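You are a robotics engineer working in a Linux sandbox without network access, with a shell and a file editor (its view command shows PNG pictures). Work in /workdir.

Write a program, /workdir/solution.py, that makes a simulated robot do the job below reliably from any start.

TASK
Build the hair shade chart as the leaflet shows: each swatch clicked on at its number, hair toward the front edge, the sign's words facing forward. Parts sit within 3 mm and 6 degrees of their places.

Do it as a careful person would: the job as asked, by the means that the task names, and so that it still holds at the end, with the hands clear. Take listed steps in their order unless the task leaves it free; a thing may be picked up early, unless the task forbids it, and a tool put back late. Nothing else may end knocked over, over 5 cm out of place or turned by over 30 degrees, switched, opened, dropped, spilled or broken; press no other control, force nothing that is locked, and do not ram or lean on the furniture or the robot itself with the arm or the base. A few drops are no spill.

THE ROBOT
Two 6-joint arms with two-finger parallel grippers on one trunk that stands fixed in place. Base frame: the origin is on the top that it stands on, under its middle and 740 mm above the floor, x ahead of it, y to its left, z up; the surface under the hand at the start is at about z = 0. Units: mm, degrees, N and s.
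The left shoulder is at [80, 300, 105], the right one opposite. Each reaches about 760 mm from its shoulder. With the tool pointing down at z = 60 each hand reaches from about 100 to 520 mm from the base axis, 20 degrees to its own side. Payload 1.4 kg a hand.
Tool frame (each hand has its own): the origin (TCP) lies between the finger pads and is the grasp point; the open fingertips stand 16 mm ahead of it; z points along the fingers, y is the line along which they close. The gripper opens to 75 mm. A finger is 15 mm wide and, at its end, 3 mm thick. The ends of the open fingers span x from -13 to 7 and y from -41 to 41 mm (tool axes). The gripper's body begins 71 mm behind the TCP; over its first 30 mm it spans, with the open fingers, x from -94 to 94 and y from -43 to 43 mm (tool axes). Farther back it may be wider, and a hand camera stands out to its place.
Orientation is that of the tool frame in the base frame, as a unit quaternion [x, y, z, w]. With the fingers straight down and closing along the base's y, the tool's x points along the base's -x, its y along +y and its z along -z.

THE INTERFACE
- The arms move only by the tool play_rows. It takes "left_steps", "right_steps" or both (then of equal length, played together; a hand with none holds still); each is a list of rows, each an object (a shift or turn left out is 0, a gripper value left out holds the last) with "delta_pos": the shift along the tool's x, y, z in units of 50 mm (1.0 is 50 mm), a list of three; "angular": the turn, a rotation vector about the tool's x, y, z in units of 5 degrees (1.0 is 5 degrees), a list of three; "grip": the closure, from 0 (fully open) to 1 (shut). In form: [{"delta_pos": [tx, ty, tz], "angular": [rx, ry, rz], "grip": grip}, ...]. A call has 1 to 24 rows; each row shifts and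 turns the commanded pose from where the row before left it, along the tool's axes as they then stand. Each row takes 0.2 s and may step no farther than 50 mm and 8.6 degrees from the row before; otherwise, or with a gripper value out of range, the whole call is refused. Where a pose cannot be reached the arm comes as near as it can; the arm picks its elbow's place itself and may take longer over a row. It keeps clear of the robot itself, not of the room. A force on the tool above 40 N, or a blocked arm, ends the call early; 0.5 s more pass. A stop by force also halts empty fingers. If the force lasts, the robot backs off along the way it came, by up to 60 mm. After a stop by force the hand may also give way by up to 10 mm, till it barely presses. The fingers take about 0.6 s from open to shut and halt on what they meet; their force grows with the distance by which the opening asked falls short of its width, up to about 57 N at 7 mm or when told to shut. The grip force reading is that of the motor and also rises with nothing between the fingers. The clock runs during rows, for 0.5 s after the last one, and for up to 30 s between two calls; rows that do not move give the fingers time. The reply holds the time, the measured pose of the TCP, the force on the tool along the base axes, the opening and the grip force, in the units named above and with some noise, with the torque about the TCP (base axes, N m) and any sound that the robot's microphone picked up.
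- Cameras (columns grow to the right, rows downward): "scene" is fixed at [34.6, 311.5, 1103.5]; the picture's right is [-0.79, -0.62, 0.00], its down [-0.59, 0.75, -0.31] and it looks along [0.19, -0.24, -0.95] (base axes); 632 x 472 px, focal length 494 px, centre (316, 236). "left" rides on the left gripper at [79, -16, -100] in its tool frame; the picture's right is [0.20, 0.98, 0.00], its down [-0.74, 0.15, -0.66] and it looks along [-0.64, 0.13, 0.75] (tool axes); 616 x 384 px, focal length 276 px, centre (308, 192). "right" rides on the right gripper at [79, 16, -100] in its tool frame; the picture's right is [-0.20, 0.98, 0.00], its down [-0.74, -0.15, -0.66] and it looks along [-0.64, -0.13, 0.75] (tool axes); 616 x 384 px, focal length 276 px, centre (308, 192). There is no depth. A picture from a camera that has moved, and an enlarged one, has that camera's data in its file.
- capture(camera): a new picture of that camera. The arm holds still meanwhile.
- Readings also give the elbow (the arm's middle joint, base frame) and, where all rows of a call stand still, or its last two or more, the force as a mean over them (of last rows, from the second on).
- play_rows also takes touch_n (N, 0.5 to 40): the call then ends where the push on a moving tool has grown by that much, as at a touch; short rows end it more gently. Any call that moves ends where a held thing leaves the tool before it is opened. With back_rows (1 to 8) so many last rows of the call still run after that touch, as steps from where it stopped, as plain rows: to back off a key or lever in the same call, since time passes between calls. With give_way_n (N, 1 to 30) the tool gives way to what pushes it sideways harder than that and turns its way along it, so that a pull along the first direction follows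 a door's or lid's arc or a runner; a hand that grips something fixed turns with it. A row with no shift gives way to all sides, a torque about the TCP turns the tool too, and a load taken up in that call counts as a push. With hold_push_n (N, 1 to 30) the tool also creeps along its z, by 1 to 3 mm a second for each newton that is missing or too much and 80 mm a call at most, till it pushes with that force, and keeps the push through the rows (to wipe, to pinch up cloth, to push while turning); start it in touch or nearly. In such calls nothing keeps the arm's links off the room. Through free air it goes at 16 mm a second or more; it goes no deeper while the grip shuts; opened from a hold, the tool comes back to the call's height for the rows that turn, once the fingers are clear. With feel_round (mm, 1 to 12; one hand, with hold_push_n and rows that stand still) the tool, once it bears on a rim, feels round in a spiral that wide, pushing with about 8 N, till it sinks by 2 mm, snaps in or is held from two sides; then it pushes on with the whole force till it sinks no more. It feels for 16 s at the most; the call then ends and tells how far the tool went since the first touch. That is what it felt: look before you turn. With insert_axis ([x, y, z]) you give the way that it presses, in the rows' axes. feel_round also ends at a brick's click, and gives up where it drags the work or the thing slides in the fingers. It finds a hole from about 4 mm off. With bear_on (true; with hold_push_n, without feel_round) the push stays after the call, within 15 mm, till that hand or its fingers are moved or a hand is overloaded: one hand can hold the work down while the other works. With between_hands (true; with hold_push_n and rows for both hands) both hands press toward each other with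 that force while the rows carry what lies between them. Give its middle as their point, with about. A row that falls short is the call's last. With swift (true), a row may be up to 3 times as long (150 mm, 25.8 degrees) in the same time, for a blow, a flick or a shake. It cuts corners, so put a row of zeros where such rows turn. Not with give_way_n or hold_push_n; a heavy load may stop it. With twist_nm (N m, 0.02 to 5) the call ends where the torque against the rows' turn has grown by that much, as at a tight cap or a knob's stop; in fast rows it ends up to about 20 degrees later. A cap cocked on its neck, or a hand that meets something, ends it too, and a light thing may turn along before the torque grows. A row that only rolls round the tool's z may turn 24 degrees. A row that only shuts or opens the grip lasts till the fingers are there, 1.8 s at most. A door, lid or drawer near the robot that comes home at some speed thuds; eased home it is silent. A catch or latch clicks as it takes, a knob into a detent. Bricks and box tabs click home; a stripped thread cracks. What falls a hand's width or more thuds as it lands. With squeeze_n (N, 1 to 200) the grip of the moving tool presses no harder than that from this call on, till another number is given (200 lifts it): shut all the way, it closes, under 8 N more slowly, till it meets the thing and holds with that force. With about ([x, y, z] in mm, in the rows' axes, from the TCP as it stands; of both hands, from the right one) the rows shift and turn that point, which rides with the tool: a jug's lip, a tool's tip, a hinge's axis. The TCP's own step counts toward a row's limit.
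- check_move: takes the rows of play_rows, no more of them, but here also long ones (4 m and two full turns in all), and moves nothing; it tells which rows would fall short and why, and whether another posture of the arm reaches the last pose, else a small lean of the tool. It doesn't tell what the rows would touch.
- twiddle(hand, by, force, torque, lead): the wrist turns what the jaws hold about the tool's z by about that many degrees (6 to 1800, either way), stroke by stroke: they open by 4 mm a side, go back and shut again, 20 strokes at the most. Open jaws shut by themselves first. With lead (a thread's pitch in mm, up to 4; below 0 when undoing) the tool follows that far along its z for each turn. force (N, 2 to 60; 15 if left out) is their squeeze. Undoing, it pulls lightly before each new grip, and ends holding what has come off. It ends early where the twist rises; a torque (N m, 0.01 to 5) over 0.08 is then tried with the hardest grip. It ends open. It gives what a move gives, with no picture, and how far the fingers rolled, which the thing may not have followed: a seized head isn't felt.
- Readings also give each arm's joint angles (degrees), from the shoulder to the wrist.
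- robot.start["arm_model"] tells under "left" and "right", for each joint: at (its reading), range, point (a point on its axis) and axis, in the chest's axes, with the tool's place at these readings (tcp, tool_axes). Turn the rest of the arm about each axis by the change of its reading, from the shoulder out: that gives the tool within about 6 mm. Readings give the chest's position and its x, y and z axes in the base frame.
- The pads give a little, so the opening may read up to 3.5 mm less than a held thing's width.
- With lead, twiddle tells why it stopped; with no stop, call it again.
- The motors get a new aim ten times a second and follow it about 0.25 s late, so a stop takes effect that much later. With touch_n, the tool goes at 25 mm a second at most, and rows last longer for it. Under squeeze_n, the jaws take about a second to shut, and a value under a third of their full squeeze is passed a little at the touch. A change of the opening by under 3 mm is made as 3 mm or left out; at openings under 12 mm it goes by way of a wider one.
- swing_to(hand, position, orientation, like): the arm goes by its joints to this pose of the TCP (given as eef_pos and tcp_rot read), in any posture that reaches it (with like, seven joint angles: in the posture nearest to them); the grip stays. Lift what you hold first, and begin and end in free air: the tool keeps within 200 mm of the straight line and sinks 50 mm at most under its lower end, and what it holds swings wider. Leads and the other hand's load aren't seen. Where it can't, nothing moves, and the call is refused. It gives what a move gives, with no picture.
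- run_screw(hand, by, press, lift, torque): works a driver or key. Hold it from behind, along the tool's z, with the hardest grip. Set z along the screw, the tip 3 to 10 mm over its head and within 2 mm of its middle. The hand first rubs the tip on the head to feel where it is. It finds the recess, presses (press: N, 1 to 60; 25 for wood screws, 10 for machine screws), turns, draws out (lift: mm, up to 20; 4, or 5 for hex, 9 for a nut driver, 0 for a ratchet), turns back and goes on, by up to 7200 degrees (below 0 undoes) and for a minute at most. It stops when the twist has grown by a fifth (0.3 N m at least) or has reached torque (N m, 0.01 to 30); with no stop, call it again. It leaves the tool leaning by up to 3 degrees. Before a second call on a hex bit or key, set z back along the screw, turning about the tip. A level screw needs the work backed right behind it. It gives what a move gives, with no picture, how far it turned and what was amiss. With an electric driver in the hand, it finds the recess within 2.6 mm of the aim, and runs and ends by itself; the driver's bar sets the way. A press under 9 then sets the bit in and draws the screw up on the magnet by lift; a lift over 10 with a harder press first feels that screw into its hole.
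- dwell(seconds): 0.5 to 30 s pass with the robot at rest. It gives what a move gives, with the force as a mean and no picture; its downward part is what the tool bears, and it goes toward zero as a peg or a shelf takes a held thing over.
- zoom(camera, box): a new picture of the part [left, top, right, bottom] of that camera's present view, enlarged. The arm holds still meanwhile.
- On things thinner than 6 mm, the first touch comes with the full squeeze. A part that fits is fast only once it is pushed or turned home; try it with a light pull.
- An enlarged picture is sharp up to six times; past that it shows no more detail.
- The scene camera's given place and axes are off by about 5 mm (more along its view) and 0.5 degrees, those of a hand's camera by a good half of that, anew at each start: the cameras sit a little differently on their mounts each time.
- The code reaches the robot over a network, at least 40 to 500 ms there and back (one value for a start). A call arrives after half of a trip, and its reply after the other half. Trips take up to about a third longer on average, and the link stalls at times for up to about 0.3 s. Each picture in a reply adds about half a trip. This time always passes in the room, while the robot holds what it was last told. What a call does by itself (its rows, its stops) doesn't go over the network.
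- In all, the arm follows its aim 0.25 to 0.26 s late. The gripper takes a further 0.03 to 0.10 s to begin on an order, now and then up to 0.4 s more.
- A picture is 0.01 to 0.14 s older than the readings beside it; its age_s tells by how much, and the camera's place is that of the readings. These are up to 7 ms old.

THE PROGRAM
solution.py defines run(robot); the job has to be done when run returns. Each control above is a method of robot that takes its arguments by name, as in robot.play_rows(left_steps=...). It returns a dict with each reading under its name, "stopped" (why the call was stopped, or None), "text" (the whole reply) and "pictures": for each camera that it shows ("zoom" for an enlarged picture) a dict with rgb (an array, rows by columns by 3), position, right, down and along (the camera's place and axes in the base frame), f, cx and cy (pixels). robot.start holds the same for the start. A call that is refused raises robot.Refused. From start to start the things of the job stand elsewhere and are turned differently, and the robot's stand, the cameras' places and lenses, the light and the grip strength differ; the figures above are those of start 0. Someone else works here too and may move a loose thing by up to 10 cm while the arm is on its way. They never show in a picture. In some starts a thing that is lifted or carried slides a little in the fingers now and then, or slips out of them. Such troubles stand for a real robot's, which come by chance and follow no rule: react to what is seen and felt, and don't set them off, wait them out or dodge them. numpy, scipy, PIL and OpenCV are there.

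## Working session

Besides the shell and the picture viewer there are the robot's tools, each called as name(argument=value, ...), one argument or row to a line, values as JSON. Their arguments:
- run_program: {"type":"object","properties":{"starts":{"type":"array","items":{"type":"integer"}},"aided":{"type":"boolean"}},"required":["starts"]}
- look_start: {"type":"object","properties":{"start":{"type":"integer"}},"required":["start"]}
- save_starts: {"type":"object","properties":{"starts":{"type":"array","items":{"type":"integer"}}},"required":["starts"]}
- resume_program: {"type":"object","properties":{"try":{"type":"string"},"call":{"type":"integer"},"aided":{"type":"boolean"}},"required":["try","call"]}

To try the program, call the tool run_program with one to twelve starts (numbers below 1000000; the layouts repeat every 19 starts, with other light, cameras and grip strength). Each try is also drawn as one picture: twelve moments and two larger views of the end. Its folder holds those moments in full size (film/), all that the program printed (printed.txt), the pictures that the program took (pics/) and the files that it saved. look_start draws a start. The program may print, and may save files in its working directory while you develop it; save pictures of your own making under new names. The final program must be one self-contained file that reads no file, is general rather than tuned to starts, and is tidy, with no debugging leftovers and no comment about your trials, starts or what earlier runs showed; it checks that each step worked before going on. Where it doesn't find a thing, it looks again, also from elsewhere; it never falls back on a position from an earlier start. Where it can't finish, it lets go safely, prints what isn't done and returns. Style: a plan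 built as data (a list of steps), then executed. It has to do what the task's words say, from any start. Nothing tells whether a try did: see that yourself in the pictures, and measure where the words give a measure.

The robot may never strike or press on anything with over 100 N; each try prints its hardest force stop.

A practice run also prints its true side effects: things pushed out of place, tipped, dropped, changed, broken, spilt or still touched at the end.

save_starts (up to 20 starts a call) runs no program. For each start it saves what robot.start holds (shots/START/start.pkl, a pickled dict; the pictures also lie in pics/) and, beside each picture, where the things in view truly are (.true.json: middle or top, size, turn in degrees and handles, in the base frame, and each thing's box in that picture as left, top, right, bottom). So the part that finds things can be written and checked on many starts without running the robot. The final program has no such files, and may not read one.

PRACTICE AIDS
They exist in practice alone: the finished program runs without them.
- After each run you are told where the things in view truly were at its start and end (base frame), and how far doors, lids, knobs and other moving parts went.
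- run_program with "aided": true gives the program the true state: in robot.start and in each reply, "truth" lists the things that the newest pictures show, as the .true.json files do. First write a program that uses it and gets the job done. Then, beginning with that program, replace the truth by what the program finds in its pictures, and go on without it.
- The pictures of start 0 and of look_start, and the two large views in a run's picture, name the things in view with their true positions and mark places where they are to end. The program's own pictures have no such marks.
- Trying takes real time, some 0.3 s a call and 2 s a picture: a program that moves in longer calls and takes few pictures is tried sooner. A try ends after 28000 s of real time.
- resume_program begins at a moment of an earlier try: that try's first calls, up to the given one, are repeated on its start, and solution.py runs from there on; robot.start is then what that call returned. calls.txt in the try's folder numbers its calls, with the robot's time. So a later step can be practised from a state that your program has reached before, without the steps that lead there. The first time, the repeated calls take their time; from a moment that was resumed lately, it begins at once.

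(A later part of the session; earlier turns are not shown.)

```bash
cd /workdir && ls && wc -l src/*.py && cat mk.sh && ls runs | tail -20 && ls /tmp/src_017 2>/dev/null
```

```text
__pycache__
dev
mk.sh
mont.py
pics
runs
shots
solution.py
src
start0
v
  110 src/a_geom.py
   95 src/b_shapes.py
  279 src/c_view.py
  240 src/d_parts.py
  168 src/e_find.py
  302 src/f_arm.py
  160 src/g_plan.py
  204 src/h_eyes.py
  281 src/i_job.py
 1839 total
#!/bin/bash
# dev build: mk.sh tail.py
cd /workdir; cat src/*.py dev/wrap.py dev/$1 > solution.py; python -m py_compile solution.py
012_start26
012_start27
012_start28
016_start110011
016_start20
016_start23
016_start33
016_start330033
016_start36
016_start37
016_start48
016_start550055
016_start6006
016_start69
016_start8008
017_start32
017_start39
017_start40
017_start44
017_start47
a_geom.py
b_shapes.py
c_view.py
d_parts.py
e_find.py
f_arm.py
g_plan.py
h_eyes.py
i_job.py
```

```bash
cd /workdir && cat src/i_job.py
```

```text
# ---------------------------------------------------------------- the job

LOOKOUTS = np.array([(5, 0, 100, 68, 90, 0), (45, 5, 100, 62, 90, 30), (50, 25, 75, 70, 100, -50)], float)
PRESS_FORCES, MOST_MOVES, MOST_SETBACKS = (24, 33), 14, 4


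class Builder:
    def __init__(self, robot, parts):
        self.link, self.world = Link(robot), World(parts)
        self.arms = [Arm(self.link, hand) for hand in ("left", "right")]
        self.eyes = Eyes(self.link, self.arms, self.world)
        self.stale = self.upset = False

    # Moving about

    def sweep(self, arm, goal, width=None):
        """Moves an arm to some joint angles, over whatever is in the way."""
        arm.anchor()
        arm.fix = np.eye(4)
        corners = route(arm, goal, self.world.relief(arm.held), width or arm.width)
        arm.play([*arm.paced(corners, 0.7 if arm.held else 1), goal], width)

    def clear_away(self, but=None):
        for arm in self.arms:
            if arm is not but and arm.q[0] > REST[0] + 5:
                self.sweep(arm, REST)

    def travel(self, arm, T, width=None):
        self.clear_away(but=arm)
        arm.fix = np.eye(4)
        self.sweep(arm, arm.angles(T), width)

    # Looking

    def survey(self):
        """Swings both arms out of the scene camera's sight and finds everything."""
        aside = np.r_[-90, REST[1:]]
        for arm in self.arms:
            self.sweep(arm, aside)
            arm.play(arm.paced([self.eyes.hideout(arm)], 1))
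        try:
            self.eyes.survey()
        finally:
            for arm in self.arms:
                arm.play(arm.paced([aside, REST], 1))
                arm.anchored = None
        self.stale = False

    def look_around(self, wanted):
        """Looks from the scene camera, and then from the hands for as long as more is wanted."""
        self.survey()
        for arm, q in itertools.product(reversed(self.arms), LOOKOUTS):
            if wanted():
                self.clear_away(but=arm)
                self.sweep(arm, q, 75)
                view = self.eyes.look(arm)
                snap("cal", view, self.world.shapes())  #D
                if view.placed and self.world.doubtful():
                    self.eyes.hunt(arm.view(zoom=1.875), self.world.doubtful(), around(view.onto(view.c, 0), 250))

    def get_ready(self):
        """Finds everything. Looking from all lookouts also teaches where the hands truly are."""
        self.look_around(lambda: True)
        sign = self.world.parts[-1]
        if sign.T is not None:
            self.world.fixtures.append((HOLDER, shift(z=-sign.T[2, 3]) @ sign.T))

    def sight(self, arm):
        """Where the held part is over the chart, by a fresh picture."""
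        view = self.eyes.look(arm, at_chart=True)
        if not view.placed:
            raise Setback("the chart is not where it was")
        self.eyes.in_hand(view, arm)

    # Handling a part

    def approach(self, thing, move):
        """Hovers over a thing and tells whether it lies as the move expects."""
        expected, tool = thing.T, thing.T @ move.grip
        self.travel(move.arm, shift(z=headroom(thing, thing.T, tool)) @ tool, max(move.width + 13, 45))
        self.eyes.examine(self.eyes.look(move.arm), thing)
        return max(gap(expected, thing.T)) < 8

    def pick(self, thing, move):
        arm, T = move.arm, thing.T @ move.grip
        T[2, 3] += max(0, 2.5 - self.world.relief(thing).clearance(app(T, finger_points(move.width + 2)), 0))
        arm.settle(shift(z=headroom(thing, thing.T, T) - 10) @ T, T, width=move.width + 13)
        if gap(arm.tool, T)[0] > 2:
            arm.settle(T)
        arm.grip(0)
        note("  width", arm.width)  #D
        if not max(move.width - 5.5, 1.5) < arm.width < move.width + 2:
            raise Setback("the fingers missed it")
        hold, pinch, axis = inv(arm.tool) @ thing.T, app(move.grip, PINCH), np.abs(move.grip[:3, 1]).argmax()
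        squared = rotv(np.cross(hold[:3, axis] * np.sign(hold[1, axis]), (0, 1, 0))) @ hold[:3, :3]
        arm.hold = arm.first_hold = pose(squared, app(hold, pinch) * (1, 0, 1) - squared @ pinch)
        arm.held, arm.taken_at = thing, thing.T
        thing.clicked = self.link.clicked = False
        spy(arm, "grip")  #D
        arm.glide(shift(z=HOVER) @ arm.tool)

    def let_go(self, arm):
        """Opens the fingers with the arm relaxed, and lifts them clear."""
        thing, rise = arm.held, HOVER
        if thing:
            thing.T, arm.held = arm.tool @ arm.hold, None
            rise = headroom(thing, thing.T, arm.tool)
        arm.play([arm.q] * 3, min(arm.width + 13, 75))
        arm.glide(shift(z=rise) @ arm.tool)

    def put_down(self, thing, move):
        arm = move.arm
        self.travel(arm, shift(z=20) @ move.target @ inv(arm.hold))
        self.eyes.in_hand(self.eyes.look(arm), arm)
        arm.play(arm.straight([shift(z=z) @ move.target @ inv(arm.hold) for z in (12, -2)], 0.2))
        self.let_go(arm)
        thing.T = pose(move.target[:3, :3], np.r_[thing.T[:2, 3], move.target[2, 3]])

    def enter(self, arm, entry):
        """Leads the held part through one stage of its way in, again and again till it has gone in."""
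        def probes(T):
            return app(arm.tool @ arm.hold, entry.probes) - app(T, entry.probes)

        for nudge in entry.nudges:
            across = unit(arm.tool[:3, 1] * (1, 1, 0))
            way = shift(*nudge @ [np.cross(across, UP), across]) @ self.world.base.T @ entry.poses
            lifted, aim = shift(z=max(0, -probes(way[0])[:, 2].min())) @ arm.tool, way[0] @ inv(arm.hold)
            arm.settle(lifted, shift(-entry.in_front) @ aim, aim)
            self.sight(arm)
            for _ in range(4):
                note("  aim", nudge, probes(way[0]))  #D
                if probes(way[0])[:, 2].min() > 4:
                    arm.glide(shift(-entry.in_front, 0, 3) @ arm.tool)
                    arm.glide(shift(-entry.in_front) @ way[0] @ inv(arm.hold))
                elif (np.abs(probes(way[0])[:, :2]) < entry.within).all():
                    break
                arm.settle(way[0] @ inv(arm.hold))
            way = way @ inv(arm.hold)
            arm.play([*arm.straight(way[1:], 0.1), *arm.shaken(arm.angles(way[-1]))[2:]])
            note("  DOWN", probes(self.world.seat(arm.held)), arm.reading("wrist_force"))  #D
            if probes(self.world.seat(arm.held))[:, 2].max() < entry.under:
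                return
        raise Setback("it does not go in")

    def insert(self, thing, move):
        arm = move.arm
        self.travel(arm, self.world.way_in(thing)[0] @ inv(arm.hold))
        self.sight(arm)
        for entry in thing.entries:
            self.enter(arm, entry)
        self.let_go(arm)
        thing.T = move.target
        self.eyes.examine(self.eyes.look(arm, at_chart=True), thing)
        note("  RESULT", thing.name, to_twist(inv(move.target) @ thing.T))  #D

    def press_home(self, thing, move):
        """Presses on a swatch's clip with the shut fingertips till it is heard to click."""
        arm, R = move.arm, (self.world.seat(thing) @ move.grip)[:3, :3]
        tip, top = np.array([1 - np.clip(30 * R[2, 0], -3, 3), 0, 16]), app(self.world.seat(thing), (0, 0, thing.shape.hi[2]))
        above, touching, clear = (pose(R, top + (0, 0, z) - R @ tip) for z in (5, -2.5, 18))
        for force in PRESS_FORCES:
            arm.settle(above, width=0)
            pressing = arm.angles(touching) + np.outer([0.15, 0.4, 0.7, 0.92, 1, 1, 0.7, 0.35, 0.1], arm.push(np.array([0, 0, -force]), top))
            arm.play([*arm.straight([touching], 0.1), *pressing, *map(arm.angles, (touching, above, clear))])
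            note("  pressed", force, self.link.clicked)  #D
            if self.link.clicked:
                return

    def take_back(self, arm):
        """Returns what a hand still holds to where it was taken. Tried for a second time, it leaves that undone."""
        thing, origin, arm.taken_at = arm.held, arm.taken_at, None
        arm.grip(0)
        if arm.width < 1.5:
            arm.held = None
            thing.lose()
        elif origin is not None:
            arm.glide(shift(z=max(0, 95 - app(arm.tool @ arm.hold, thing.shape.corners)[:, 2].min())) @ arm.tool)
            self.travel(arm, shift(z=HOVER) @ origin @ inv(arm.hold))
            arm.glide(origin @ inv(arm.hold), 0.15)

    def recover(self):
        """After a setback, brings both hands into free air and empty."""
        for arm in self.arms if self.upset else ():
            if arm.held:
                self.take_back(arm)
            if arm.held or self.world.relief().clearance(app(arm.tool, finger_points(arm.width)), 10) < 5:
                self.let_go(arm)
        self.upset = False

    def choose_move(self, thing):
        checkpoint(self, thing.name)  #D
        if thing.T is None or self.stale:
            self.look_around(lambda: thing.evidence < 0)
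        move = None if thing.T is None else next_move(self.world, self.arms, thing)
        if move is None:
            raise Setback("it is not to be seen" if thing.T is None else "no hand can take it")
        note(" move", move.arm.hand, round(move.cost, 2), move.final, move.target[:3, 3], round(yaw_of(move.target)), round(tilt_of(move.target)), "grip", move.grip[:3, 2], app(move.grip, PINCH))  #D
        return move

    def make(self, thing, move):
        if not self.approach(thing, move):
            return
        self.link.clicked = thing.clicked
        if not self.world.in_place(thing) or thing.stuck:
            self.pick(thing, move)
            (self.insert if move.final else self.put_down)(thing, move)
        if self.world.in_place(thing):
            if thing.clicks and not self.link.clicked:
                self.press_home(thing, move)
            thing.T, thing.clicked = self.world.seat(thing), self.link.clicked
            thing.stuck = thing.clicks and not thing.clicked
            thing.seated = not thing.stuck

    def advance(self, thing):
        """Takes a part one move nearer to its seat. Till it is through, the move counts as one that went wrong."""
        self.recover()
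        move = self.choose_move(thing)
        thing.blunders.append(move)
        self.make(thing, move)
        thing.blunders.pop()

    def attempt(self, action, *arguments):
        try:
            action(*arguments)
            return True
        except Setback as trouble:
            print("Setback:", trouble)
            note("SETBACK", trouble)  #D
            self.upset = self.stale = True
            return False

    def fit(self, thing):
        """Makes move after move, and starts afresh after setbacks, till a part is in its seat."""
        setbacks = 0
        for _ in range(MOST_MOVES):
            if thing.seated or setbacks == MOST_SETBACKS:
                return
            setbacks += not self.attempt(self.advance, thing)

    def carry_out(self, step):
        """Fits a step's parts, looks the whole chart over, and sees again to whatever is not found in its seat."""
        if all(part.seated for part in step.needs) and not all(part.seated for part in step.parts):
            for part in step.parts:
                self.fit(part)
            fitted = self.world.chart()[1:]
            self.recover()
            self.survey()
            for part in fitted:
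                self.fit(part)

    def finish(self):
        """Leaves both hands empty and clear."""
        for action in (self.recover, self.recover, self.clear_away):
            self.attempt(action)


Step = collections.namedtuple("Step", "parts needs")


def make_plan():
    """The leaflet's steps in their order: the parts to fit, and those that must be in place for it."""
    strips, posts = {row: Strip(row) for row in CHART}, [Post("left post", 1), Post("right post", -1)]
    return [Step(list(strips.values()), needs=[]),
            *(Step([Swatch(row, column) for column in range(len(COLUMNS))], needs=[strips[row]]) for row in CHART),
            Step(posts, needs=[]),
            Step([Sign("sign")], needs=posts)]


def run(robot):
    plan = make_plan()
    builder = Builder(robot, [part for step in plan for part in step.parts])
    builder.plan = plan  #D
    if any(builder.attempt(builder.get_ready) for _ in range(2)):
        for step in plan * 2:
            builder.attempt(builder.carry_out, step)
    builder.finish()
    undone = [part.name for part in builder.world.loose()]
    print("Not done: " + ", ".join(undone) if undone else "The shade chart is built.")
    checkpoint(builder, "end")  #D
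```

```bash
cd /workdir && cat src/f_arm.py
```

```text
# ---------------------------------------------------------------- the arms

PINCH = np.array([-1, 0, 11])
# A finger's sections from its tip on: z, x from, x to, thickness.
FINGER = np.array([(16, -3, 5, 3), (13, -9, 7.4, 3), (6, -14, 7.4, 3.4), (-4.5, -21, 7, 4), (-11, -26, 7.5, 6.3), (-18, -30, 8, 8.5),
                   (-25, -35, 8.5, 11), (-32, -40, 9, 13), (-42, -47, 10, 16), (-53, -54, 13, 21), (-65, -62, 16, 26)])
BODY = np.vstack([grid(np.linspace(-94, 94, 10), np.linspace(-45, 45, 6), [-71]), grid([-94, -50, 0], [-58, 58], [-71, -100]),
                  grid([60, 85, 108], [-40, -20, 0, 20, 40], [-78, -120]), grid([-85, -5], [-40, 0, 40], [-170, -260])])
REST = np.array([-35, 0, 95, 65, 90, 0.0])
HIDEOUTS = [np.r_[turn, bends] for turn in (-135, -112, -90, -68) for bends in ((35, 45, 80, 90, 0.0), REST[1:])]
STIFFNESS = np.radians([80, 80, 80, 10, 10, 10]) * 1000
SLACK, LAG = np.array([0.3, 0.35, 0.35, 0.5, 0.5, 0.5]), np.array([0.12, 0.33, 0.33, 0.28, 0.25, 0.2])


def finger_points(width):
    return np.vstack([grid(np.linspace(x0, x1, 4), [s * width / 2, s * (width / 2 + thick)], [z])
                      for s in (-1, 1) for z, x0, x1, thick in FINGER])


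def finger_shape(width):
    outline = ([(10.3, 17.1, -45), (7, 4, -4.5), (7.4, 3, 12)], [(5.1, 0, 16), (-2.9, 0, 16)], [(-8.9, 0, 13), (-40, 0, -32)])
    return Shape([], soft=[(0, 1, 0, 1, -301, -300)], step=1.5,
                 lines=[([(x, s * (width / 2 + y), z) for x, y, z in line], (1, 0, 0)) for s in (-1, 1) for line in outline])


class Chain:
    """Kinematics of an arm with six joints: turn, three bends, a sideways bend and roll."""

    def __init__(self, model, chest):
        q, self.limits, P = (np.delete(np.array(model[key], float), 2, 0) for key in ("at", "range", "point"))
        P += chest
        self.side, self.foot = np.sign(model["axis"][0][2]), np.r_[P[0, :2], 0]
        r, _, z = ((P - self.foot) @ Rz(self.side * q[0])).T
        plane = z + 1j * r
        self.shoulder, self.upper, self.fore = plane[1], abs(plane[2] - plane[1]), abs(plane[3] - plane[2])
        self.kink = np.degrees(np.angle(plane[3] - plane[2])) - q[1] - q[2]
        self.wrist = ((plane[4] - plane[3]) / np.exp(1j * np.radians(q[1:4].sum()))).real
        self.tip = np.zeros(3)
        self.tip = app(inv(self.fk(q)), np.add(model["tcp"], chest))

    def joints(self, q):
        """Shoulder, elbow and the two wrist points."""
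        slope = np.radians(np.cumsum(q[..., 1:4], -1) + (0, self.kink, 0))
        links = np.exp(1j * slope) * (self.upper, self.fore, self.wrist)
        plane = self.shoulder + np.cumsum(np.concatenate([0 * links[..., :1], links], -1), -1)
        turn = np.radians(self.side * q[..., :1])
        return self.foot + np.stack([plane.imag * np.cos(turn), plane.imag * np.sin(turn), plane.real], -1)

    def fk(self, q):
        arm = np.stack([self.side * q[..., 0], q[..., 1:4].sum(-1), self.side * (q[..., 4] - 90)], -1)
        roll = Rotation.from_rotvec(self.side * q[..., 5:] * UP, degrees=True)
        T = np.tile(np.eye(4), q.shape[:-1] + (1, 1))
        T[..., :3, :3] = (Rotation.from_euler("ZYX", arm, degrees=True) * roll).as_matrix()
        T[..., :3, 3] = self.joints(q)[..., 3, :] + T[..., :3, :3] @ self.tip
        return T

    def ik(self, T):
        """Joint angles for poses. Out of reach, the elbow comes out straight."""
        R = T[..., :3, :3]
        x, y, z = np.moveaxis(T[..., :3, 3] - R @ self.tip - self.foot, -1, 0)
        turn = np.arctan2(y, x)
        c, s = np.cos(turn)[..., None], np.sin(turn)[..., None]
        out, across = c * R[..., 0, :] + s * R[..., 1, :], c * R[..., 1, :] - s * R[..., 0, :]
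        pitch = np.arctan2(out[..., 2], R[..., 2, 2]) % (2 * np.pi)
        span = z + 1j * np.hypot(x, y) - self.wrist * np.exp(1j * pitch) - self.shoulder
        bend = np.arccos(np.clip((abs(span) ** 2 - self.upper ** 2 - self.fore ** 2) / (2 * self.upper * self.fore), -1, 1))
        lift, elbow = np.angle(span / (self.upper + self.fore * np.exp(1j * bend))), bend - np.radians(self.kink)
        return np.degrees(np.stack([self.side * turn, lift, elbow, pitch - lift - elbow,
                                    np.pi / 2 - self.side * np.arcsin(np.clip(across[..., 2], -1, 1)),
                                    self.side * np.arctan2(across[..., 0], across[..., 1])], -1))

    def room(self, q):
        """Degrees left to the nearest joint limit; a nearly straight elbow counts as one."""
        return np.minimum(np.minimum(q - self.limits[:, 0], self.limits[:, 1] - q).min(-1), (q[..., 2] + self.kink - 10) / 3)

    def jacobian(self, q):
        """The tool's twist, in its own axes, for a degree of each joint."""
        return np.array([to_twist(T) for T in inv(self.fk(q)) @ self.fk(q + 0.01 * np.eye(6))]).T / 0.01


class Correction:
    """Where the tool truly is for given joint readings, learnt from pictures by a Kalman filter.

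    The state holds the stand's offset, each joint's offset and sag, and a smooth remainder at the tool.
    """

    WAVES = 40

    def __init__(self, chain):
        rng = np.random.default_rng(0)
        self.chain, self.phases = chain, rng.uniform(0, 2 * np.pi, self.WAVES)
        self.waves = rng.normal(size=(self.WAVES, 6)) / (25, 30, 50, 40, 40, 70)
        sigma = np.r_[10, 10, 2, 0.3, 0.3, 0.6, np.tile([1.8, 0.4, 0.4, 0.4, 0.4], 6), 1, 1, 1, 0.3, 0.3, 0.3,
                      np.tile([1.5, 1.5, 1, 0.3, 0.3, 0.3], self.WAVES) * np.sqrt(2 / self.WAVES)]
        self.x, self.P = np.zeros(len(sigma)), np.diag(sigma ** 2)

    def terms(self, q):
        loads = np.r_[1, np.sin(np.radians(np.r_[np.cumsum(q[1:4]), q[4] - 90]))]
        return loads, np.r_[1, np.cos(self.waves @ q + self.phases)]

    def errors(self, q):
        loads, waves = self.terms(q)
        return from_twist(self.x[:6]), self.x[6:36].reshape(6, 5) @ loads, from_twist(waves @ self.x[36:].reshape(-1, 6))

    def tool(self, q):
        stand, offsets, rest = self.errors(q)
        return stand @ self.chain.fk(q + offsets) @ rest

    def readings(self, T, near):
        """The joint readings that go with true poses, taking the errors as they are near some readings."""
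        stand, offsets, rest = self.errors(near)
        return self.chain.ik(inv(stand) @ T @ inv(rest)) - offsets

    def slopes(self, q):
        T, (loads, waves) = self.tool(q), self.terms(q)
        stand = np.array([to_twist(inv(T) @ from_twist(d) @ T) for d in 0.01 * np.eye(6)]).T / 0.01
        return np.c_[stand, np.kron(self.chain.jacobian(q + self.errors(q)[1]), loads), np.kron(waves, np.eye(6))]

    def doubt(self, q):
        H = self.slopes(q)
        return H @ self.P @ H.T

    def learn(self, q, T, cov):
        before, noise = self.x, 4 * cov + np.diag([0.4, 0.4, 0.4, 0.12, 0.12, 0.12]) ** 2
        for _ in range(2):
            H = self.slopes(q)
            gain = self.P @ H.T @ inv(H @ self.P @ H.T + noise)
            self.x = before + gain @ (to_twist(inv(self.tool(q)) @ T) + H @ (self.x - before))
        self.P = self.P - gain @ H @ self.P


class Setback(Exception):
    """A move did not do what it should."""


class Link:
    """The robot, with its latest readings, how often it was stopped and whether a click was last heard to hold."""

    def __init__(self, robot):
        self.robot, self.state, self.stops, self.clicked = robot, robot.start, 0, False

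    def call(self, name, **arguments):
        try:
            reply = getattr(self.robot, name)(**arguments)
        except self.robot.Refused as refusal:
            raise Setback(f"{name} was refused: {refusal}") from refusal
        called(name, arguments, reply)  #D
        if "left_eef_pos" in reply:
            self.state = reply
        self.stops += bool(reply.get("stopped"))
        snapped, popped = (str(reply.get("heard")).rfind(sound) for sound in ("snap", "pop"))
        if snapped != popped:
            self.clicked = snapped > popped
        return reply

    def view(self, camera, zoom=1):
        """A camera's view, put together from enlarged pictures wherever it shows the table."""
        whole = self.call("capture", camera=camera)["pictures"][camera]
        view = View(whole)
        if zoom == 1:
            return view
        tile, uv = view.size / zoom, np.clip(view.project(grid(*np.linspace(*TABLE, 20).T, [0, 80])), 1, view.size - 1)
        cells = np.unique((uv - uv.min(0)) // (tile - 3), axis=0)
        boxes = [np.r_[start, start + tile].tolist() for start in np.minimum(uv.min(0) + cells * (tile - 3), view.size - tile)]
        return View(stitch(whole, [self.call("zoom", camera=camera, box=box)["pictures"]["zoom"] for box in boxes], zoom))


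class Arm:
    """One arm. Joint angles are always as read; poses of the tool are always true ones."""

    def __init__(self, link, hand):
        self.link, self.hand = link, hand
        self.chain = Chain(link.state["arm_model"][hand], link.state["chest position"])
        self.correction, self.fix = Correction(self.chain), np.eye(4)
        self.aim, self.droop, self.anchored = self.q, np.zeros(6), None
        self.held = self.hold = self.first_hold = self.taken_at = None
        view = View(link.state["pictures"][hand])
        view.T = inv(self.read_pose) @ view.T
        fingers = fit([view], [(finger_shape(self.width), np.eye(4))], shift(*view.T[:3, 3]), (2.5, 2.5, 2.5, 0.15, 0.15, 0.15))
        self.mount = inv(fingers.move) @ view.T if fingers.score > 0.5 else view.T

    def reading(self, name):
        return np.array(self.link.state[f"{self.hand}_{name}"], float)

    @property
    def read_pose(self):
        return pose(Rotation.from_quat(self.reading("tcp_rot")).as_matrix(), self.reading("eef_pos"))

    @property
    def q(self):
        return self.chain.ik(self.read_pose)

    @property
    def width(self):
        return float(self.reading("gripper_width"))

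    @property
    def tool(self):
        return self.correction.tool(self.q) @ self.fix

    def angles(self, T):
        q = self.q
        for _ in range(3):
            q = self.correction.readings(T @ inv(self.fix), q)
        return q

    def push(self, force, at):
        """How far the joints' aims must lead for a force at a point."""
        T = self.tool
        wrench = np.r_[force @ T[:3, :3], np.degrees(1) ** -1 * np.cross(at - T[:3, 3], force) @ T[:3, :3]]
        return np.degrees(self.chain.jacobian(self.q).T @ wrench) / STIFFNESS

    def anchor(self):
        """Rows are steps from the commanded pose, which a stop shifts. This sets it to a known one again."""
        if self.anchored != self.link.stops:
            q = self.q
            self.link.call("swing_to", hand=self.hand, position=list(self.reading("eef_pos")),
                           orientation=list(self.reading("tcp_rot")), like=list(self.reading("joint angles")))
            self.aim, self.droop, self.anchored = q, np.zeros(6), self.link.stops

    def play(self, path, width=None):
        """Plays one row for each set of joint angles."""
        limits = self.chain.limits + (0.5, -0.5)
        limits[2, 0] = 5 - self.chain.kink
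        aims = [self.aim]
        for q in np.clip(np.array(path) + self.droop, *limits.T):
            distance, angle = gap(self.chain.fk(aims[-1]), self.chain.fk(q))
            aims += list(np.linspace(aims[-1], q, int(max(distance / 48, angle / 8.3)) + 2)[1:])
        poses = self.chain.fk(np.array(aims))
        rows = [{"delta_pos": list(x[:3] / 50), "angular": list(x[3:] / 5)} for x in map(to_twist, inv(poses[:-1]) @ poses[1:])]
        if width is not None:
            rows[0]["grip"] = float(np.clip(1 - width / 75, 0, 1))
        for first in range(0, len(rows), 24):
            stopped = self.link.call("play_rows", **{self.hand + "_steps": rows[first:first + 24]})["stopped"]
            if stopped:
                self.aim = self.q
                raise Setback(stopped)
        self.aim = aims[-1]

    def paced(self, corners, speed):
        """Rows through some sets of joint angles, at a share of the top speed, with a soft start and end."""
        corners = [self.aim - self.droop] + list(corners)
        fine = np.vstack([np.linspace(a, b, 20) for a, b in zip(corners, corners[1:])])
        poses = self.chain.fk(fine)
        steps = inv(poses[:-1]) @ poses[1:]
        turns = np.degrees(Rotation.from_matrix(steps[:, :3, :3]).magnitude())
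        effort = np.r_[0, np.cumsum(np.maximum(norm(steps[:, :3, 3]) / 47, turns / 8.1) + 1e-6)] / speed
        count = np.arange(int(effort[-1] + 2.7))
        marks = np.cumsum(np.minimum(1, 0.37 * (1 + np.minimum(count, count[::-1]))))
        return np.array([np.interp(marks / marks[-1] * effort[-1], effort, joint) for joint in fine.T]).T

    def shaken(self, q):
        """Rows that sway round some joint angles less and less, which leaves no joint stuck by friction."""
        return q + np.outer([1, -0.8, 0.62, -0.48, 0.36, -0.26, 0.17, -0.09, 0], 1.7 * SLACK * (1, 1, -1, 1, 1, 1))

    def straight(self, poses, speed):
        """Rows along straight lines through some poses, each joint's aim leading by what its friction takes."""
        poses = [self.correction.tool(self.aim - self.droop) @ self.fix, *poses]
        path = self.paced([self.angles(between(A, B, s)) for A, B in zip(poses, poses[1:]) for s in (1 / 3, 2 / 3, 1)], speed)
        trends = itertools.accumulate(np.diff([self.q, *path], axis=0), lambda trend, step: np.clip(trend + step / 0.4, -1, 1),
                                      initial=np.zeros(6))
        return path + LAG * np.array(list(trends))[1:]

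    def glide(self, T, speed=0.25, width=None):
        self.play(self.straight([T], speed), width)

    def settle(self, *poses, width=None):
        """Brings the tool to a pose nearby, by way of others, as closely as its friction allows."""
        q = self.angles(poses[-1])
        if self.chain.room(q) < 0:
            raise Setback("it is out of reach")
        path = self.straight(poses, 0.22)[:-1] if gap(self.tool, poses[-1])[0] > 5 else []
        self.play([*path, *self.shaken(q)], width)
        note("   settle", to_twist(inv(poses[-1]) @ self.tool), q - self.q, self.droop)  #D
        distance, miss = gap(self.tool, poses[-1])[0], q - self.q
        if distance > 9:
            self.anchored = None
            raise Setback("the hand is held up")
        if distance < 4.5:
            self.droop = np.clip(self.droop + 0.8 * miss - 0.45 * np.clip(miss, -0.25, 0.25), -0.9, 0.9)

    def grip(self, width):
        self.play([self.aim - self.droop] * 2, width)

    def mask(self, view, q):
        """Masks the arm, at some joint angles, in another camera's view."""
        joints = np.vstack([self.chain.foot, self.chain.joints(q)])
        for a, b in zip(joints, joints[1:]):
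            view.cover(np.vstack([end + grid(*[[-38, 38]] * 3) @ Rz(self.chain.side * q[0]).T for end in (a, b)]))
        view.cover(app(self.correction.tool(q), np.vstack([BODY, finger_points(self.width)])))

    def view(self, zoom=1):
        """A picture of the hand's camera with the gripper masked."""
        view, T = self.link.view(self.hand, zoom), self.tool
        view.T = T @ self.mount
        for finger in np.split(finger_points(self.width), 2):
            view.cover(app(T, finger[finger[:, 2] > -5]), 3 * zoom)
            view.cover(app(T, finger[finger[:, 2] < -4]), 4 * zoom)
        view.cover(app(T, grid([-94, 5], [-60, 60], [-66, -80])), 5 * zoom)
        return view
```

```bash
cd /workdir && cat src/h_eyes.py src/g_plan.py
```

```text
# ---------------------------------------------------------------- looking


def around(point, radius):
    return np.clip(point[:2] + radius * np.array([[-1], [1]]), *TABLE)


class Eyes:
    """Keeps the world up to date from the scene camera and the hands' cameras."""

    def __init__(self, link, arms, world):
        self.link, self.arms, self.world = link, arms, world
        self.levelling, self.scene = None, None

    def scene_view(self):
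        """An enlarged picture of the table from the scene camera, with the arms masked."""
        view = self.link.view("scene", zoom=3)
        if self.levelling is not None:
            view.T = self.levelling @ view.T
        for arm in self.arms:
            arm.mask(view, arm.q)
        return view.around(grid(*TABLE.T, [0, 80]))

    def find(self, view, thing, area):
        """Looks for something that stands on the bare table, and tells whether it is seen."""
        seen = search(view, thing, area, Relief([]), self.world.shapes(self.world.parts), keep=15)
        note("  find", thing.name, seen.T[:3, 3], round(yaw_of(seen.T)), round(tilt_of(seen.T)), np.array([seen.paint, seen.edges, seen.marks]))  #D
        if seen.evidence > UNSEEN:
            thing.T = seen.T
        return seen.evidence > UNSEEN

    def hunt(self, view, parts, area):
        """Looks for better sightings of some parts. The best are taken first, and masked for the rest of the search."""
        world, floor, sightings = self.world, self.world.floor(), dict.fromkeys(parts)
        known = [part for part in world.parts if part not in parts and part.evidence >= 0]
        misleading = (Swatch, Post) if all(isinstance(part, Post) for part in parts) else (Swatch, Post, Sign, Leaflet)
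        view = view.without(world.shapes([thing for thing in [world.leaflet, *known] if isinstance(thing, misleading)]))
        while sightings:
            sightings = {part: seen or search(view, part, area, floor, world.shapes(known)) for part, seen in sightings.items()}
            part = max(sightings, key=lambda part: sightings[part].evidence)
            seen = sightings.pop(part)
            note("  hunt", part.name, seen.T[:3, 3], round(yaw_of(seen.T)), round(tilt_of(seen.T)), np.array([seen.paint, seen.edges, seen.marks, seen.evidence]))  #D
            if seen.evidence > part.evidence:
                part.clues = []
                part.seen_at(seen)
            if seen.evidence >= 0 and isinstance(part, misleading):
                view = view.without(world.shapes([part]))
                for other, rival in sightings.items():
                    if not view.shows(view.project(app(rival.T, other.shape.boxes.mean(2)))).all():
                        sightings[other] = None if gap(rival.T, seen.T)[0] < 100 else rival

    def confirm(self, view, thing, T):
        """Whether the scene camera shows a thing at about a pose. A loose thing's pose follows if it has crept."""
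        seen = Sighting(view, thing, T, (2, 2, 0, 0, 0, 1.5), self.world.shapes(self.world.parts, thing))
        note("  confirm", thing.name, seen.fit.twist, np.array([seen.paint, seen.edges, seen.marks]))  #D
        there = seen.score > thing.proof - 0.15
        if there and not thing.seated:
            thing.T = seen.T if max(gap(seen.T, T)) > 2 else T
        return there

    def check_chart(self, view):
        """Follows the base if it has moved, and takes back the seats of parts that aren't seen in them."""
        world, base = self.world, self.world.base
        found = fit([view], world.shapes(world.chart()), base.T, (3, 3, 0, 0, 0, 1))
        note("  chart", found.twist, round(found.score, 2), found.count)  #D
        if found.score > 0.4:
            base.T = found.move @ base.T
        elif not self.find(view, base, around(base.T[:3, 3], 130)):
            return
        for part in world.chart()[1:]:
            part.T = world.seat(part)
        for part in world.chart()[1:]:
            part.seated = self.confirm(view, part, part.T)

    def hideout(self, arm):
        """The joint angles at which an arm hides least of the table from the scene camera."""
        def hidden(q):
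            view = View(self.link.robot.start["pictures"]["scene"])
            arm.mask(view, q)
            crowded = norm(arm.chain.fk(q)[:3, 3] - view.T[:3, 3]) < 300
            return np.round(crowded - view.shows(view.project(grid(*np.linspace((170, -450), (550, 530), 25).T, [0]))).mean(), 2)

        return min(HIDEOUTS, key=hidden)

    def level(self, view):
        """Finds the base, and corrects the scene camera's height and tilt by its known size."""
        base, eye = self.world.base, shift(*view.T[:3, 3])
        if not self.find(view, base, TABLE):
            raise Setback("the base is not to be seen")
        error = fit([view], [(base.shape, base.T)], eye, (40, 40, 4, 0.12, 0.12, 2), tries=0).twist * (0, 0, 1, 1, 1, 0)
        note("  level", error)  #D
        self.levelling = eye @ inv(eye @ from_twist(error))
        view.T = self.levelling @ view.T
        self.find(view, base, around(base.T[:3, 3], 130))

    def survey(self):
        """Finds everything from the scene camera."""
        world, view = self.world, self.scene_view()
        (self.level if self.levelling is None else self.check_chart)(view)
        for thing, place, leeway in zip([*world.trays, world.leaflet], ((0, 330, 0), (0, -330, 0), (265, 0, 0)), (200, 200, (40, 160))):
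            if thing.T is None or not self.confirm(view, thing, thing.T):
                self.find(view, thing, around(app(world.base.T, place), leeway))
        for part in world.loose():
            if part.T is not None and not self.confirm(view, part, part.T):
                part.evidence = min(part.evidence, -0.05)
        self.hunt(view, world.doubtful(), TABLE)
        self.scene = view.around(grid(*TABLE.T, [0]))
        snap("survey", self.scene, world.shapes())  #D

    def roughly_align(self, view, tool, doubt):
        """The tool's pose at which its camera's picture agrees best with the scene camera's."""
        rng = np.random.default_rng(0)
        uv = rng.uniform(20, view.size - 20, (1500, 2))
        P = view.onto(uv[view.shows(uv)], 10)
        P[:, 2] = self.world.relief().under(P)
        P = P[(P[:, 2] < 30) & ((P[:, :2] > TABLE[0]) & (P[:, :2] < TABLE[1])).all(1) & self.scene.shows(self.scene.project(P))]
        root = np.linalg.cholesky(doubt)

        def misses(x, known, seen):
            uv = view.project(app(tool @ inv(from_twist(root @ x)) @ inv(tool), P))
            seen = view.colours(uv, seen)
            return np.r_[((seen - seen.mean(0)) / seen.std() - (known - known.mean(0)) / known.std()).ravel(), x]

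        def slopes(x, *pair):
            return np.array([misses(x + d, *pair) - misses(x - d, *pair) for d in 0.03 * np.eye(6)]).T / 0.06

        seeds = [np.zeros(6), *rng.normal(size=(300, 6))]
        for blur in (8, 4, 2):
            known, seen = (cv2.GaussianBlur(v.soft, (0, 0), blur * v.f / np.median(norm(P - v.T[:3, 3]))) for v in (self.scene, view))
            pair = self.scene.colours(self.scene.project(P), known), seen
            seeds = sorted(seeds, key=lambda x: np.abs(misses(x, *pair)).sum())[:blur // 2]
            seeds = [least_squares(misses, x, slopes, args=pair, loss="cauchy", f_scale=0.4, max_nfev=15).x for x in seeds]
        note("  rough", root @ seeds[0])  #D
        return tool @ from_twist(root @ seeds[0])

    def look(self, arm, at_chart=False):
        """Takes a picture with a hand's camera, and learns from known things in it where the hand truly is."""
        arm.fix = np.eye(4)
        view, tool, doubt = arm.view(), arm.tool, arm.correction.doubt(arm.q)
        sigma = np.sqrt(np.diag(doubt)) + (0.8, 0.8, 0.8, 0.2, 0.2, 0.2)
        rough = norm(sigma[:3]) > 9 or norm(sigma[3:]) > 2.5
        if rough:
            tool = self.roughly_align(view, tool, doubt)
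            view.T, sigma = tool @ arm.mount, np.minimum(sigma, (3, 3, 3, 0.8, 0.8, 0.8))
        behind = view.without([(arm.held.shape, tool @ arm.hold)] if arm.held else [], 3)
        landmarks = self.world.chart() if at_chart else self.world.things
        others = self.world.shapes([part for part in self.world.parts if part not in landmarks], arm.held)
        for widen in (1, 2.5):
            found = fit([behind], self.world.shapes(landmarks, arm.held), tool, widen * sigma, others, int(600 * widen ** 2), 3)
            note("  look", arm.hand, at_chart, found.twist, "sigma", widen * sigma, round(found.score, 2), found.count)  #D
            view.placed = found.score > (0.45 if rough else 0.3) + 1 / np.sqrt(found.count + 1)
            if view.placed:
                tool = inv(found.move) @ tool
                arm.correction.learn(arm.q, tool, found.cov)
                arm.fix = inv(arm.correction.tool(arm.q)) @ tool
                break
        view.T = arm.tool @ arm.mount
        return view

    def examine(self, view, thing):
        """Refines a loose thing's pose from a hand's view, or finds it nearby. It may prove to be another of its kind."""
        world, floor, believed = self.world, self.world.floor(), thing.T
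        record("lying", self, view, thing)  #D
        outline = app(believed, thing.shape.corners)
        sink, lean = (0.8, 1) if np.ptp(np.r_[floor.under(outline), floor.under(outline, 4)]) < 1 else (2.5, 3)
        seen = Sighting(view, thing, believed, (2.5, 2.5, sink, lean, lean, 2.5), world.shapes([world.base] + world.parts, thing),
                        tries=1000)
        note("  lying", thing.name, seen.fit.twist, np.array([seen.paint, seen.edges, seen.marks]))  #D
        snap("lying", view, world.shapes(without=thing), [(thing.shape, seen.T)])  #D
        thing.evidence = UNSEEN
        if seen.edges + 0.25 * seen.evidence > 0.56:
            kin = [part for part in world.loose() if type(part) is type(thing)]
            likest = max(kin, key=lambda part: sum(seen.looks_like(part)) + 0.15 * (part is thing))
            likest.seen_at(seen)
            likest.evidence = 0
        else:
            thing.mirages.append(app(believed, thing.middle))
        if thing.small and (thing.evidence < 0 or gap(believed, seen.T)[0] > 5):
            self.hunt(view, [thing], around(believed[:3, 3], 130))
        if thing.evidence == UNSEEN:
            thing.lose()
        if thing.evidence < 0:
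            raise Setback("it is not where it seemed to be")

    def in_hand(self, view, arm):
        """Refines how the held thing sits between the fingers, where it may have slid."""
        thing, tool = arm.held, arm.tool
        record("held", self, view, thing, arm)  #D
        T, axes = tool @ arm.first_hold, tool @ shift(*PINCH)
        seen = Sighting(view, thing, T, (1.5, 0.5, 1, 0.4, 1, 0.4), axes=axes)
        note("  in hand", thing.name, seen.fit.twist, np.array([seen.paint, seen.edges, seen.marks]))  #D
        if seen.edges < 0.62:
            slid = Sighting(view, thing, T, (5, 0.5, 5, 0.5, 12, 0.5), axes=axes, tries=1500)
            note("  slid?", thing.name, slid.fit.twist, np.array([slid.paint, slid.edges, slid.marks]))  #D
            if slid.score > seen.score + 0.15:
                seen, arm.first_hold = slid, inv(tool) @ slid.T
                note("  SLID")  #D
        snap("held", view, self.world.shapes(without=thing), [(thing.shape, seen.T)])  #D
        if seen.edges < 0.35:
            raise Setback("it is not seen between the fingers")
        arm.hold = inv(tool) @ seen.T
        spy(arm, "held")  #D


# ---------------------------------------------------------------- what is where, and how to move it

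ROBOT = Shape([], soft=[block(0, 0, 116, 116, 0, 70), block(0, 0, 80, 80, 0, 1000)]
              + [block(60, y, *size) for y in (-300, 300) for size in ((96, 50, 0, 150), (76, 76, 0, 150), (50, 96, 0, 150), (80, 210, 0, 20))])
HOLDER = Shape([], soft=[block(0, y, 30, 16, 0, 14) for y in (-70, 70)])
HOVER = 30


class World:
    def __init__(self, parts):
        self.base, self.leaflet, self.trays = Base("base"), Leaflet("leaflet"), [Tray("left tray"), Tray("right tray")]
        self.parts, self.things = parts, [self.base, *self.trays, self.leaflet, *parts]
        self.fixtures = [(ROBOT, np.eye(4))]

    def shapes(self, things=None, without=None):
        return [(t.shape, t.T) for t in (self.things if things is None else things) if t.T is not None and t is not without]

    def loose(self):
        return [part for part in self.parts if not part.seated]

    def doubtful(self):
        return [part for part in self.loose() if part.evidence < 0]

    def chart(self):
        return [self.base] + [part for part in self.parts if part.seated]

    def floor(self):
        return Relief(self.shapes(self.trays + self.chart()))

    def relief(self, without=None):
        return Relief(self.shapes(without=without) + self.fixtures)

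    def seat(self, thing):
        return self.base.T @ thing.seat

    def in_place(self, thing):
        return thing.T is not None and (np.abs(to_twist(inv(self.seat(thing)) @ thing.T)) < (5.5, 5.5, 4, 7, 7, 7)).all()

    def way_in(self, thing):
        """The poses that a part passes on its way to its seat, from where it first hovers."""
        poses = self.base.T @ np.concatenate([entry.poses for entry in thing.entries])
        return [shift(-1 - thing.entries[0].in_front, 0, 10) @ poses[0], *poses]


class Grips:
    """Ways to hold a thing: the tool's poses in its frame, the widths between the fingers and what each costs."""

    def __init__(self, thing, skew):
        rows, askew = [], turned_about(PINCH, Rx(skew)) @ shift(z=-0.16 * abs(skew))
        for (point, axis, width, cost), sign, angle in itertools.product(thing.pinches, (1, -1), np.arange(0, 360, thing.grip_step)):
            y = sign * np.eye(3)[axis]
            z = rotv(y * np.radians(angle)) @ np.eye(3)[axis - 1]
            R = np.c_[np.cross(y, z), y, z]
            rows.append((pose(R, point - R @ PINCH) @ askew, width, cost + (skew / 9) ** 2))
        self.poses, self.widths, self.costs = map(np.array, zip(*rows))

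    def rate(self, arm, T, others, relief):
        """What it costs an arm to hold the thing at a pose, and to reach some others, in each way; infinite where it can't."""
        cost = np.full(len(self.poses), np.inf)
        tools = T @ self.poses
        ok = np.flatnonzero((tools[:, 2, 2] < -0.3) & (np.abs(tools[:, 2, 1]) < 0.6))
        near = np.clip(arm.chain.ik(pose(Ry(-15) @ DOWN, T[:3, 3])), *arm.chain.limits.T)
        q = arm.correction.readings(np.array([T, *others])[:, None] @ self.poses[ok], near)
        room = arm.chain.room(q).min(0)
        ok, q, room = ok[room > 2], q[0, room > 2], room[room > 2]
        if not len(ok):
            return cost
        tools = tools[ok]
        fingers = finger_points(2) + np.multiply.outer(self.widths[ok] / 2, np.sign(finger_points(2)) * (0, 1, 0))
        fingers[:, 1::2, 1] += 3.5 * np.sign(fingers[:, 1::2, 1])
        fingers, body = app(tools, fingers), app(tools, BODY)
        tight, close, wide = (relief.clearance(fingers, margin) for margin in (1, 4, 10))
        brushing = sum(relief.clearance(fingers[:, finger_points(2)[:, 2] < -15], margin) < 3 for margin in (4, 10))
        barely, above = (relief.clearance(body, margin) for margin in (1, 10))
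        lever = norm((arm.chain.joints(q)[:, 2] - app(tools, PINCH[None])[:, 0])[:, :2])
        value = (self.costs[ok] + 0.08 * np.maximum(0, 8 - room) + (lever / 190) ** 2 + 0.02 * np.maximum(0, q[:, 0] - 70)
                 + 0.25 * (close < 0) + 0.1 * (wide < 0) + 1.5 * brushing + 0.02 * np.clip(20 - above, 0, 20) + 4 * (above < 7))
        cost[ok] = np.where((tight > 0) & (barely > 4), value, np.inf)
        return cost


class Move:
    """Taking a thing with one arm and grip, and setting it down at a pose."""

    def __init__(self, cost, arm, grip, width, target, final):
        self.cost, self.arm, self.grip, self.width, self.target, self.final = cost, arm, grip, width, target, final


def headroom(thing, T, tool):
    """How far a tool at a thing must rise for its fingers to pass over it."""
    return max(HOVER, app(T, thing.shape.corners)[:, 2].max() - app(tool, PINCH)[2] + 16)


def resting_places(thing, rests, relief):
    """Free, level poses at which a thing can be set down to be taken anew, with their costs."""
    spots = grid(np.arange(110, 520, 12), np.arange(-520, 620, 12))
    level = relief.under(spots)
    anchors = np.r_[grid([130, 330], [-440, -170, 330, 480]), [(140, -40), (140, 70), (230, -140), (330, -300), thing.T[:2, 3]]]
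    places = []
    for stance, yaw in itertools.product(rests, range(0, 360, 20)):
        T = pose(Rz(yaw) @ stance)
        T[:3, 3] = -np.r_[app(T, thing.middle)[:2], app(T, thing.shape.corners)[:, 2].min()]
        size = thing.shape.hi - thing.shape.lo
        foot = app(T, grid(*(np.linspace(lo, lo + s, int(s / 16) + 2) for lo, s in zip(thing.shape.lo, size))))
        foot = spots[:, None] + foot[foot[:, 2] < 0.1, :2]
        free = ((relief.under(foot) == level[:, None]) & (relief.under(foot, 10) == level[:, None])).all(1) & (level < 8)
        roomy = (relief.under(foot, 18) == level[:, None]).all(1)
        if free.any():
            for k in np.unique((norm(spots - anchors[:, None]) + 1e6 * ~free + 40 * ~roomy).argmin(1)):
                places.append((shift(*spots[k], level[k]) @ T, 0.1 * ~roomy[k] + norm(spots[k] - thing.T[:2, 3]) / 3000))
    return places


def next_move(world, arms, thing):
    """The first move of the cheapest way to a thing's seat, by way of resting places if need be."""
    relief, skewed, seat = world.relief(thing), [Grips(thing, skew) for skew in thing.skews], world.seat(thing)
    grips = skewed[0]

    def rate(T, others=None, ways=grips):
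        return np.concatenate([ways.rate(arm, T, others or [shift(z=HOVER) @ T], relief) for arm in arms])

    def move(costs, targets):
        row, column = np.unravel_index(costs.argmin(), costs.shape)
        hand, k = divmod(column, len(grips.poses))
        return Move(costs.min(), arms[hand], skewed[takings[:, column].argmin()].poses[k], grips.widths[k], targets[row], row == 0)

    takings = np.array([rate(thing.T, ways=ways) for ways in skewed])
    taking, seating = takings.min(0), rate(seat, world.way_in(thing))
    for blunder in thing.blunders:
        alike = (grips.poses[:, :3, :3] * blunder.grip[:3, :3]).sum((1, 2)) > 2.95
        taking += np.concatenate([(arm is blunder.arm) * (0.2 + 0.5 * alike) for arm in arms])
    best = move((taking + seating)[None], [seat])
    for rests in thing.rests[:1], thing.rests:
        if not best.cost > taking.min() + thing.rest_fee + (0.2 if len(rests) == 1 else 1.8):
            break
        places = resting_places(thing, rests, relief)
        fees = np.array([thing.rest_fee + fee for _, fee in places]).reshape(-1, 1)
        there = np.array([rate(T) for T, _ in places]).reshape(len(places), len(seating))
        from_grip = seating
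        for _ in range(4):
            from_place = fees + (there + from_grip).min(1, keepdims=True)
            from_grip = np.minimum(from_grip, (there + from_place).min(0, initial=np.inf))
        best = move(taking + np.vstack([seating, there + from_place]), [seat] + [T for T, _ in places])
    return best if np.isfinite(best.cost) else None


def route(arm, goal, relief, width):
    """Joint angles to pass through, so that the hand and its load stay above everything on the way."""
    points = np.vstack([finger_points(arm.width), finger_points(width), BODY])
    if arm.held:
        points = np.vstack([points] + [app(arm.hold, coat(box, 0, 14)[:, :3]) for box in arm.held.shape.boxes])
    ends, options = np.array([arm.aim - arm.droop, goal]), []
    stand, offsets, rest = arm.correction.errors(goal)
    for tuck, rise in [*itertools.product([0], (0, 2.5, 5, 8, 12, 17)), *itertools.product((0.4, 1), (5, 15, 25))]:
        corners = ends + tuck * (REST - ends) * (0, 1, 1, 1, 1, 0) - rise * np.eye(6)[1]
        free = relief.clearance(app(stand @ arm.chain.fk(np.linspace(*corners, 40) + offsets) @ rest, points), 10)
        options.append((min((free - 13 * np.minimum(1, 0.3 + 3 * np.sin(np.linspace(0, np.pi, 40)))).min(), 0) - 0.3 * len(options), corners))
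    return [*max(options, key=lambda option: option[0])[1], goal]
```

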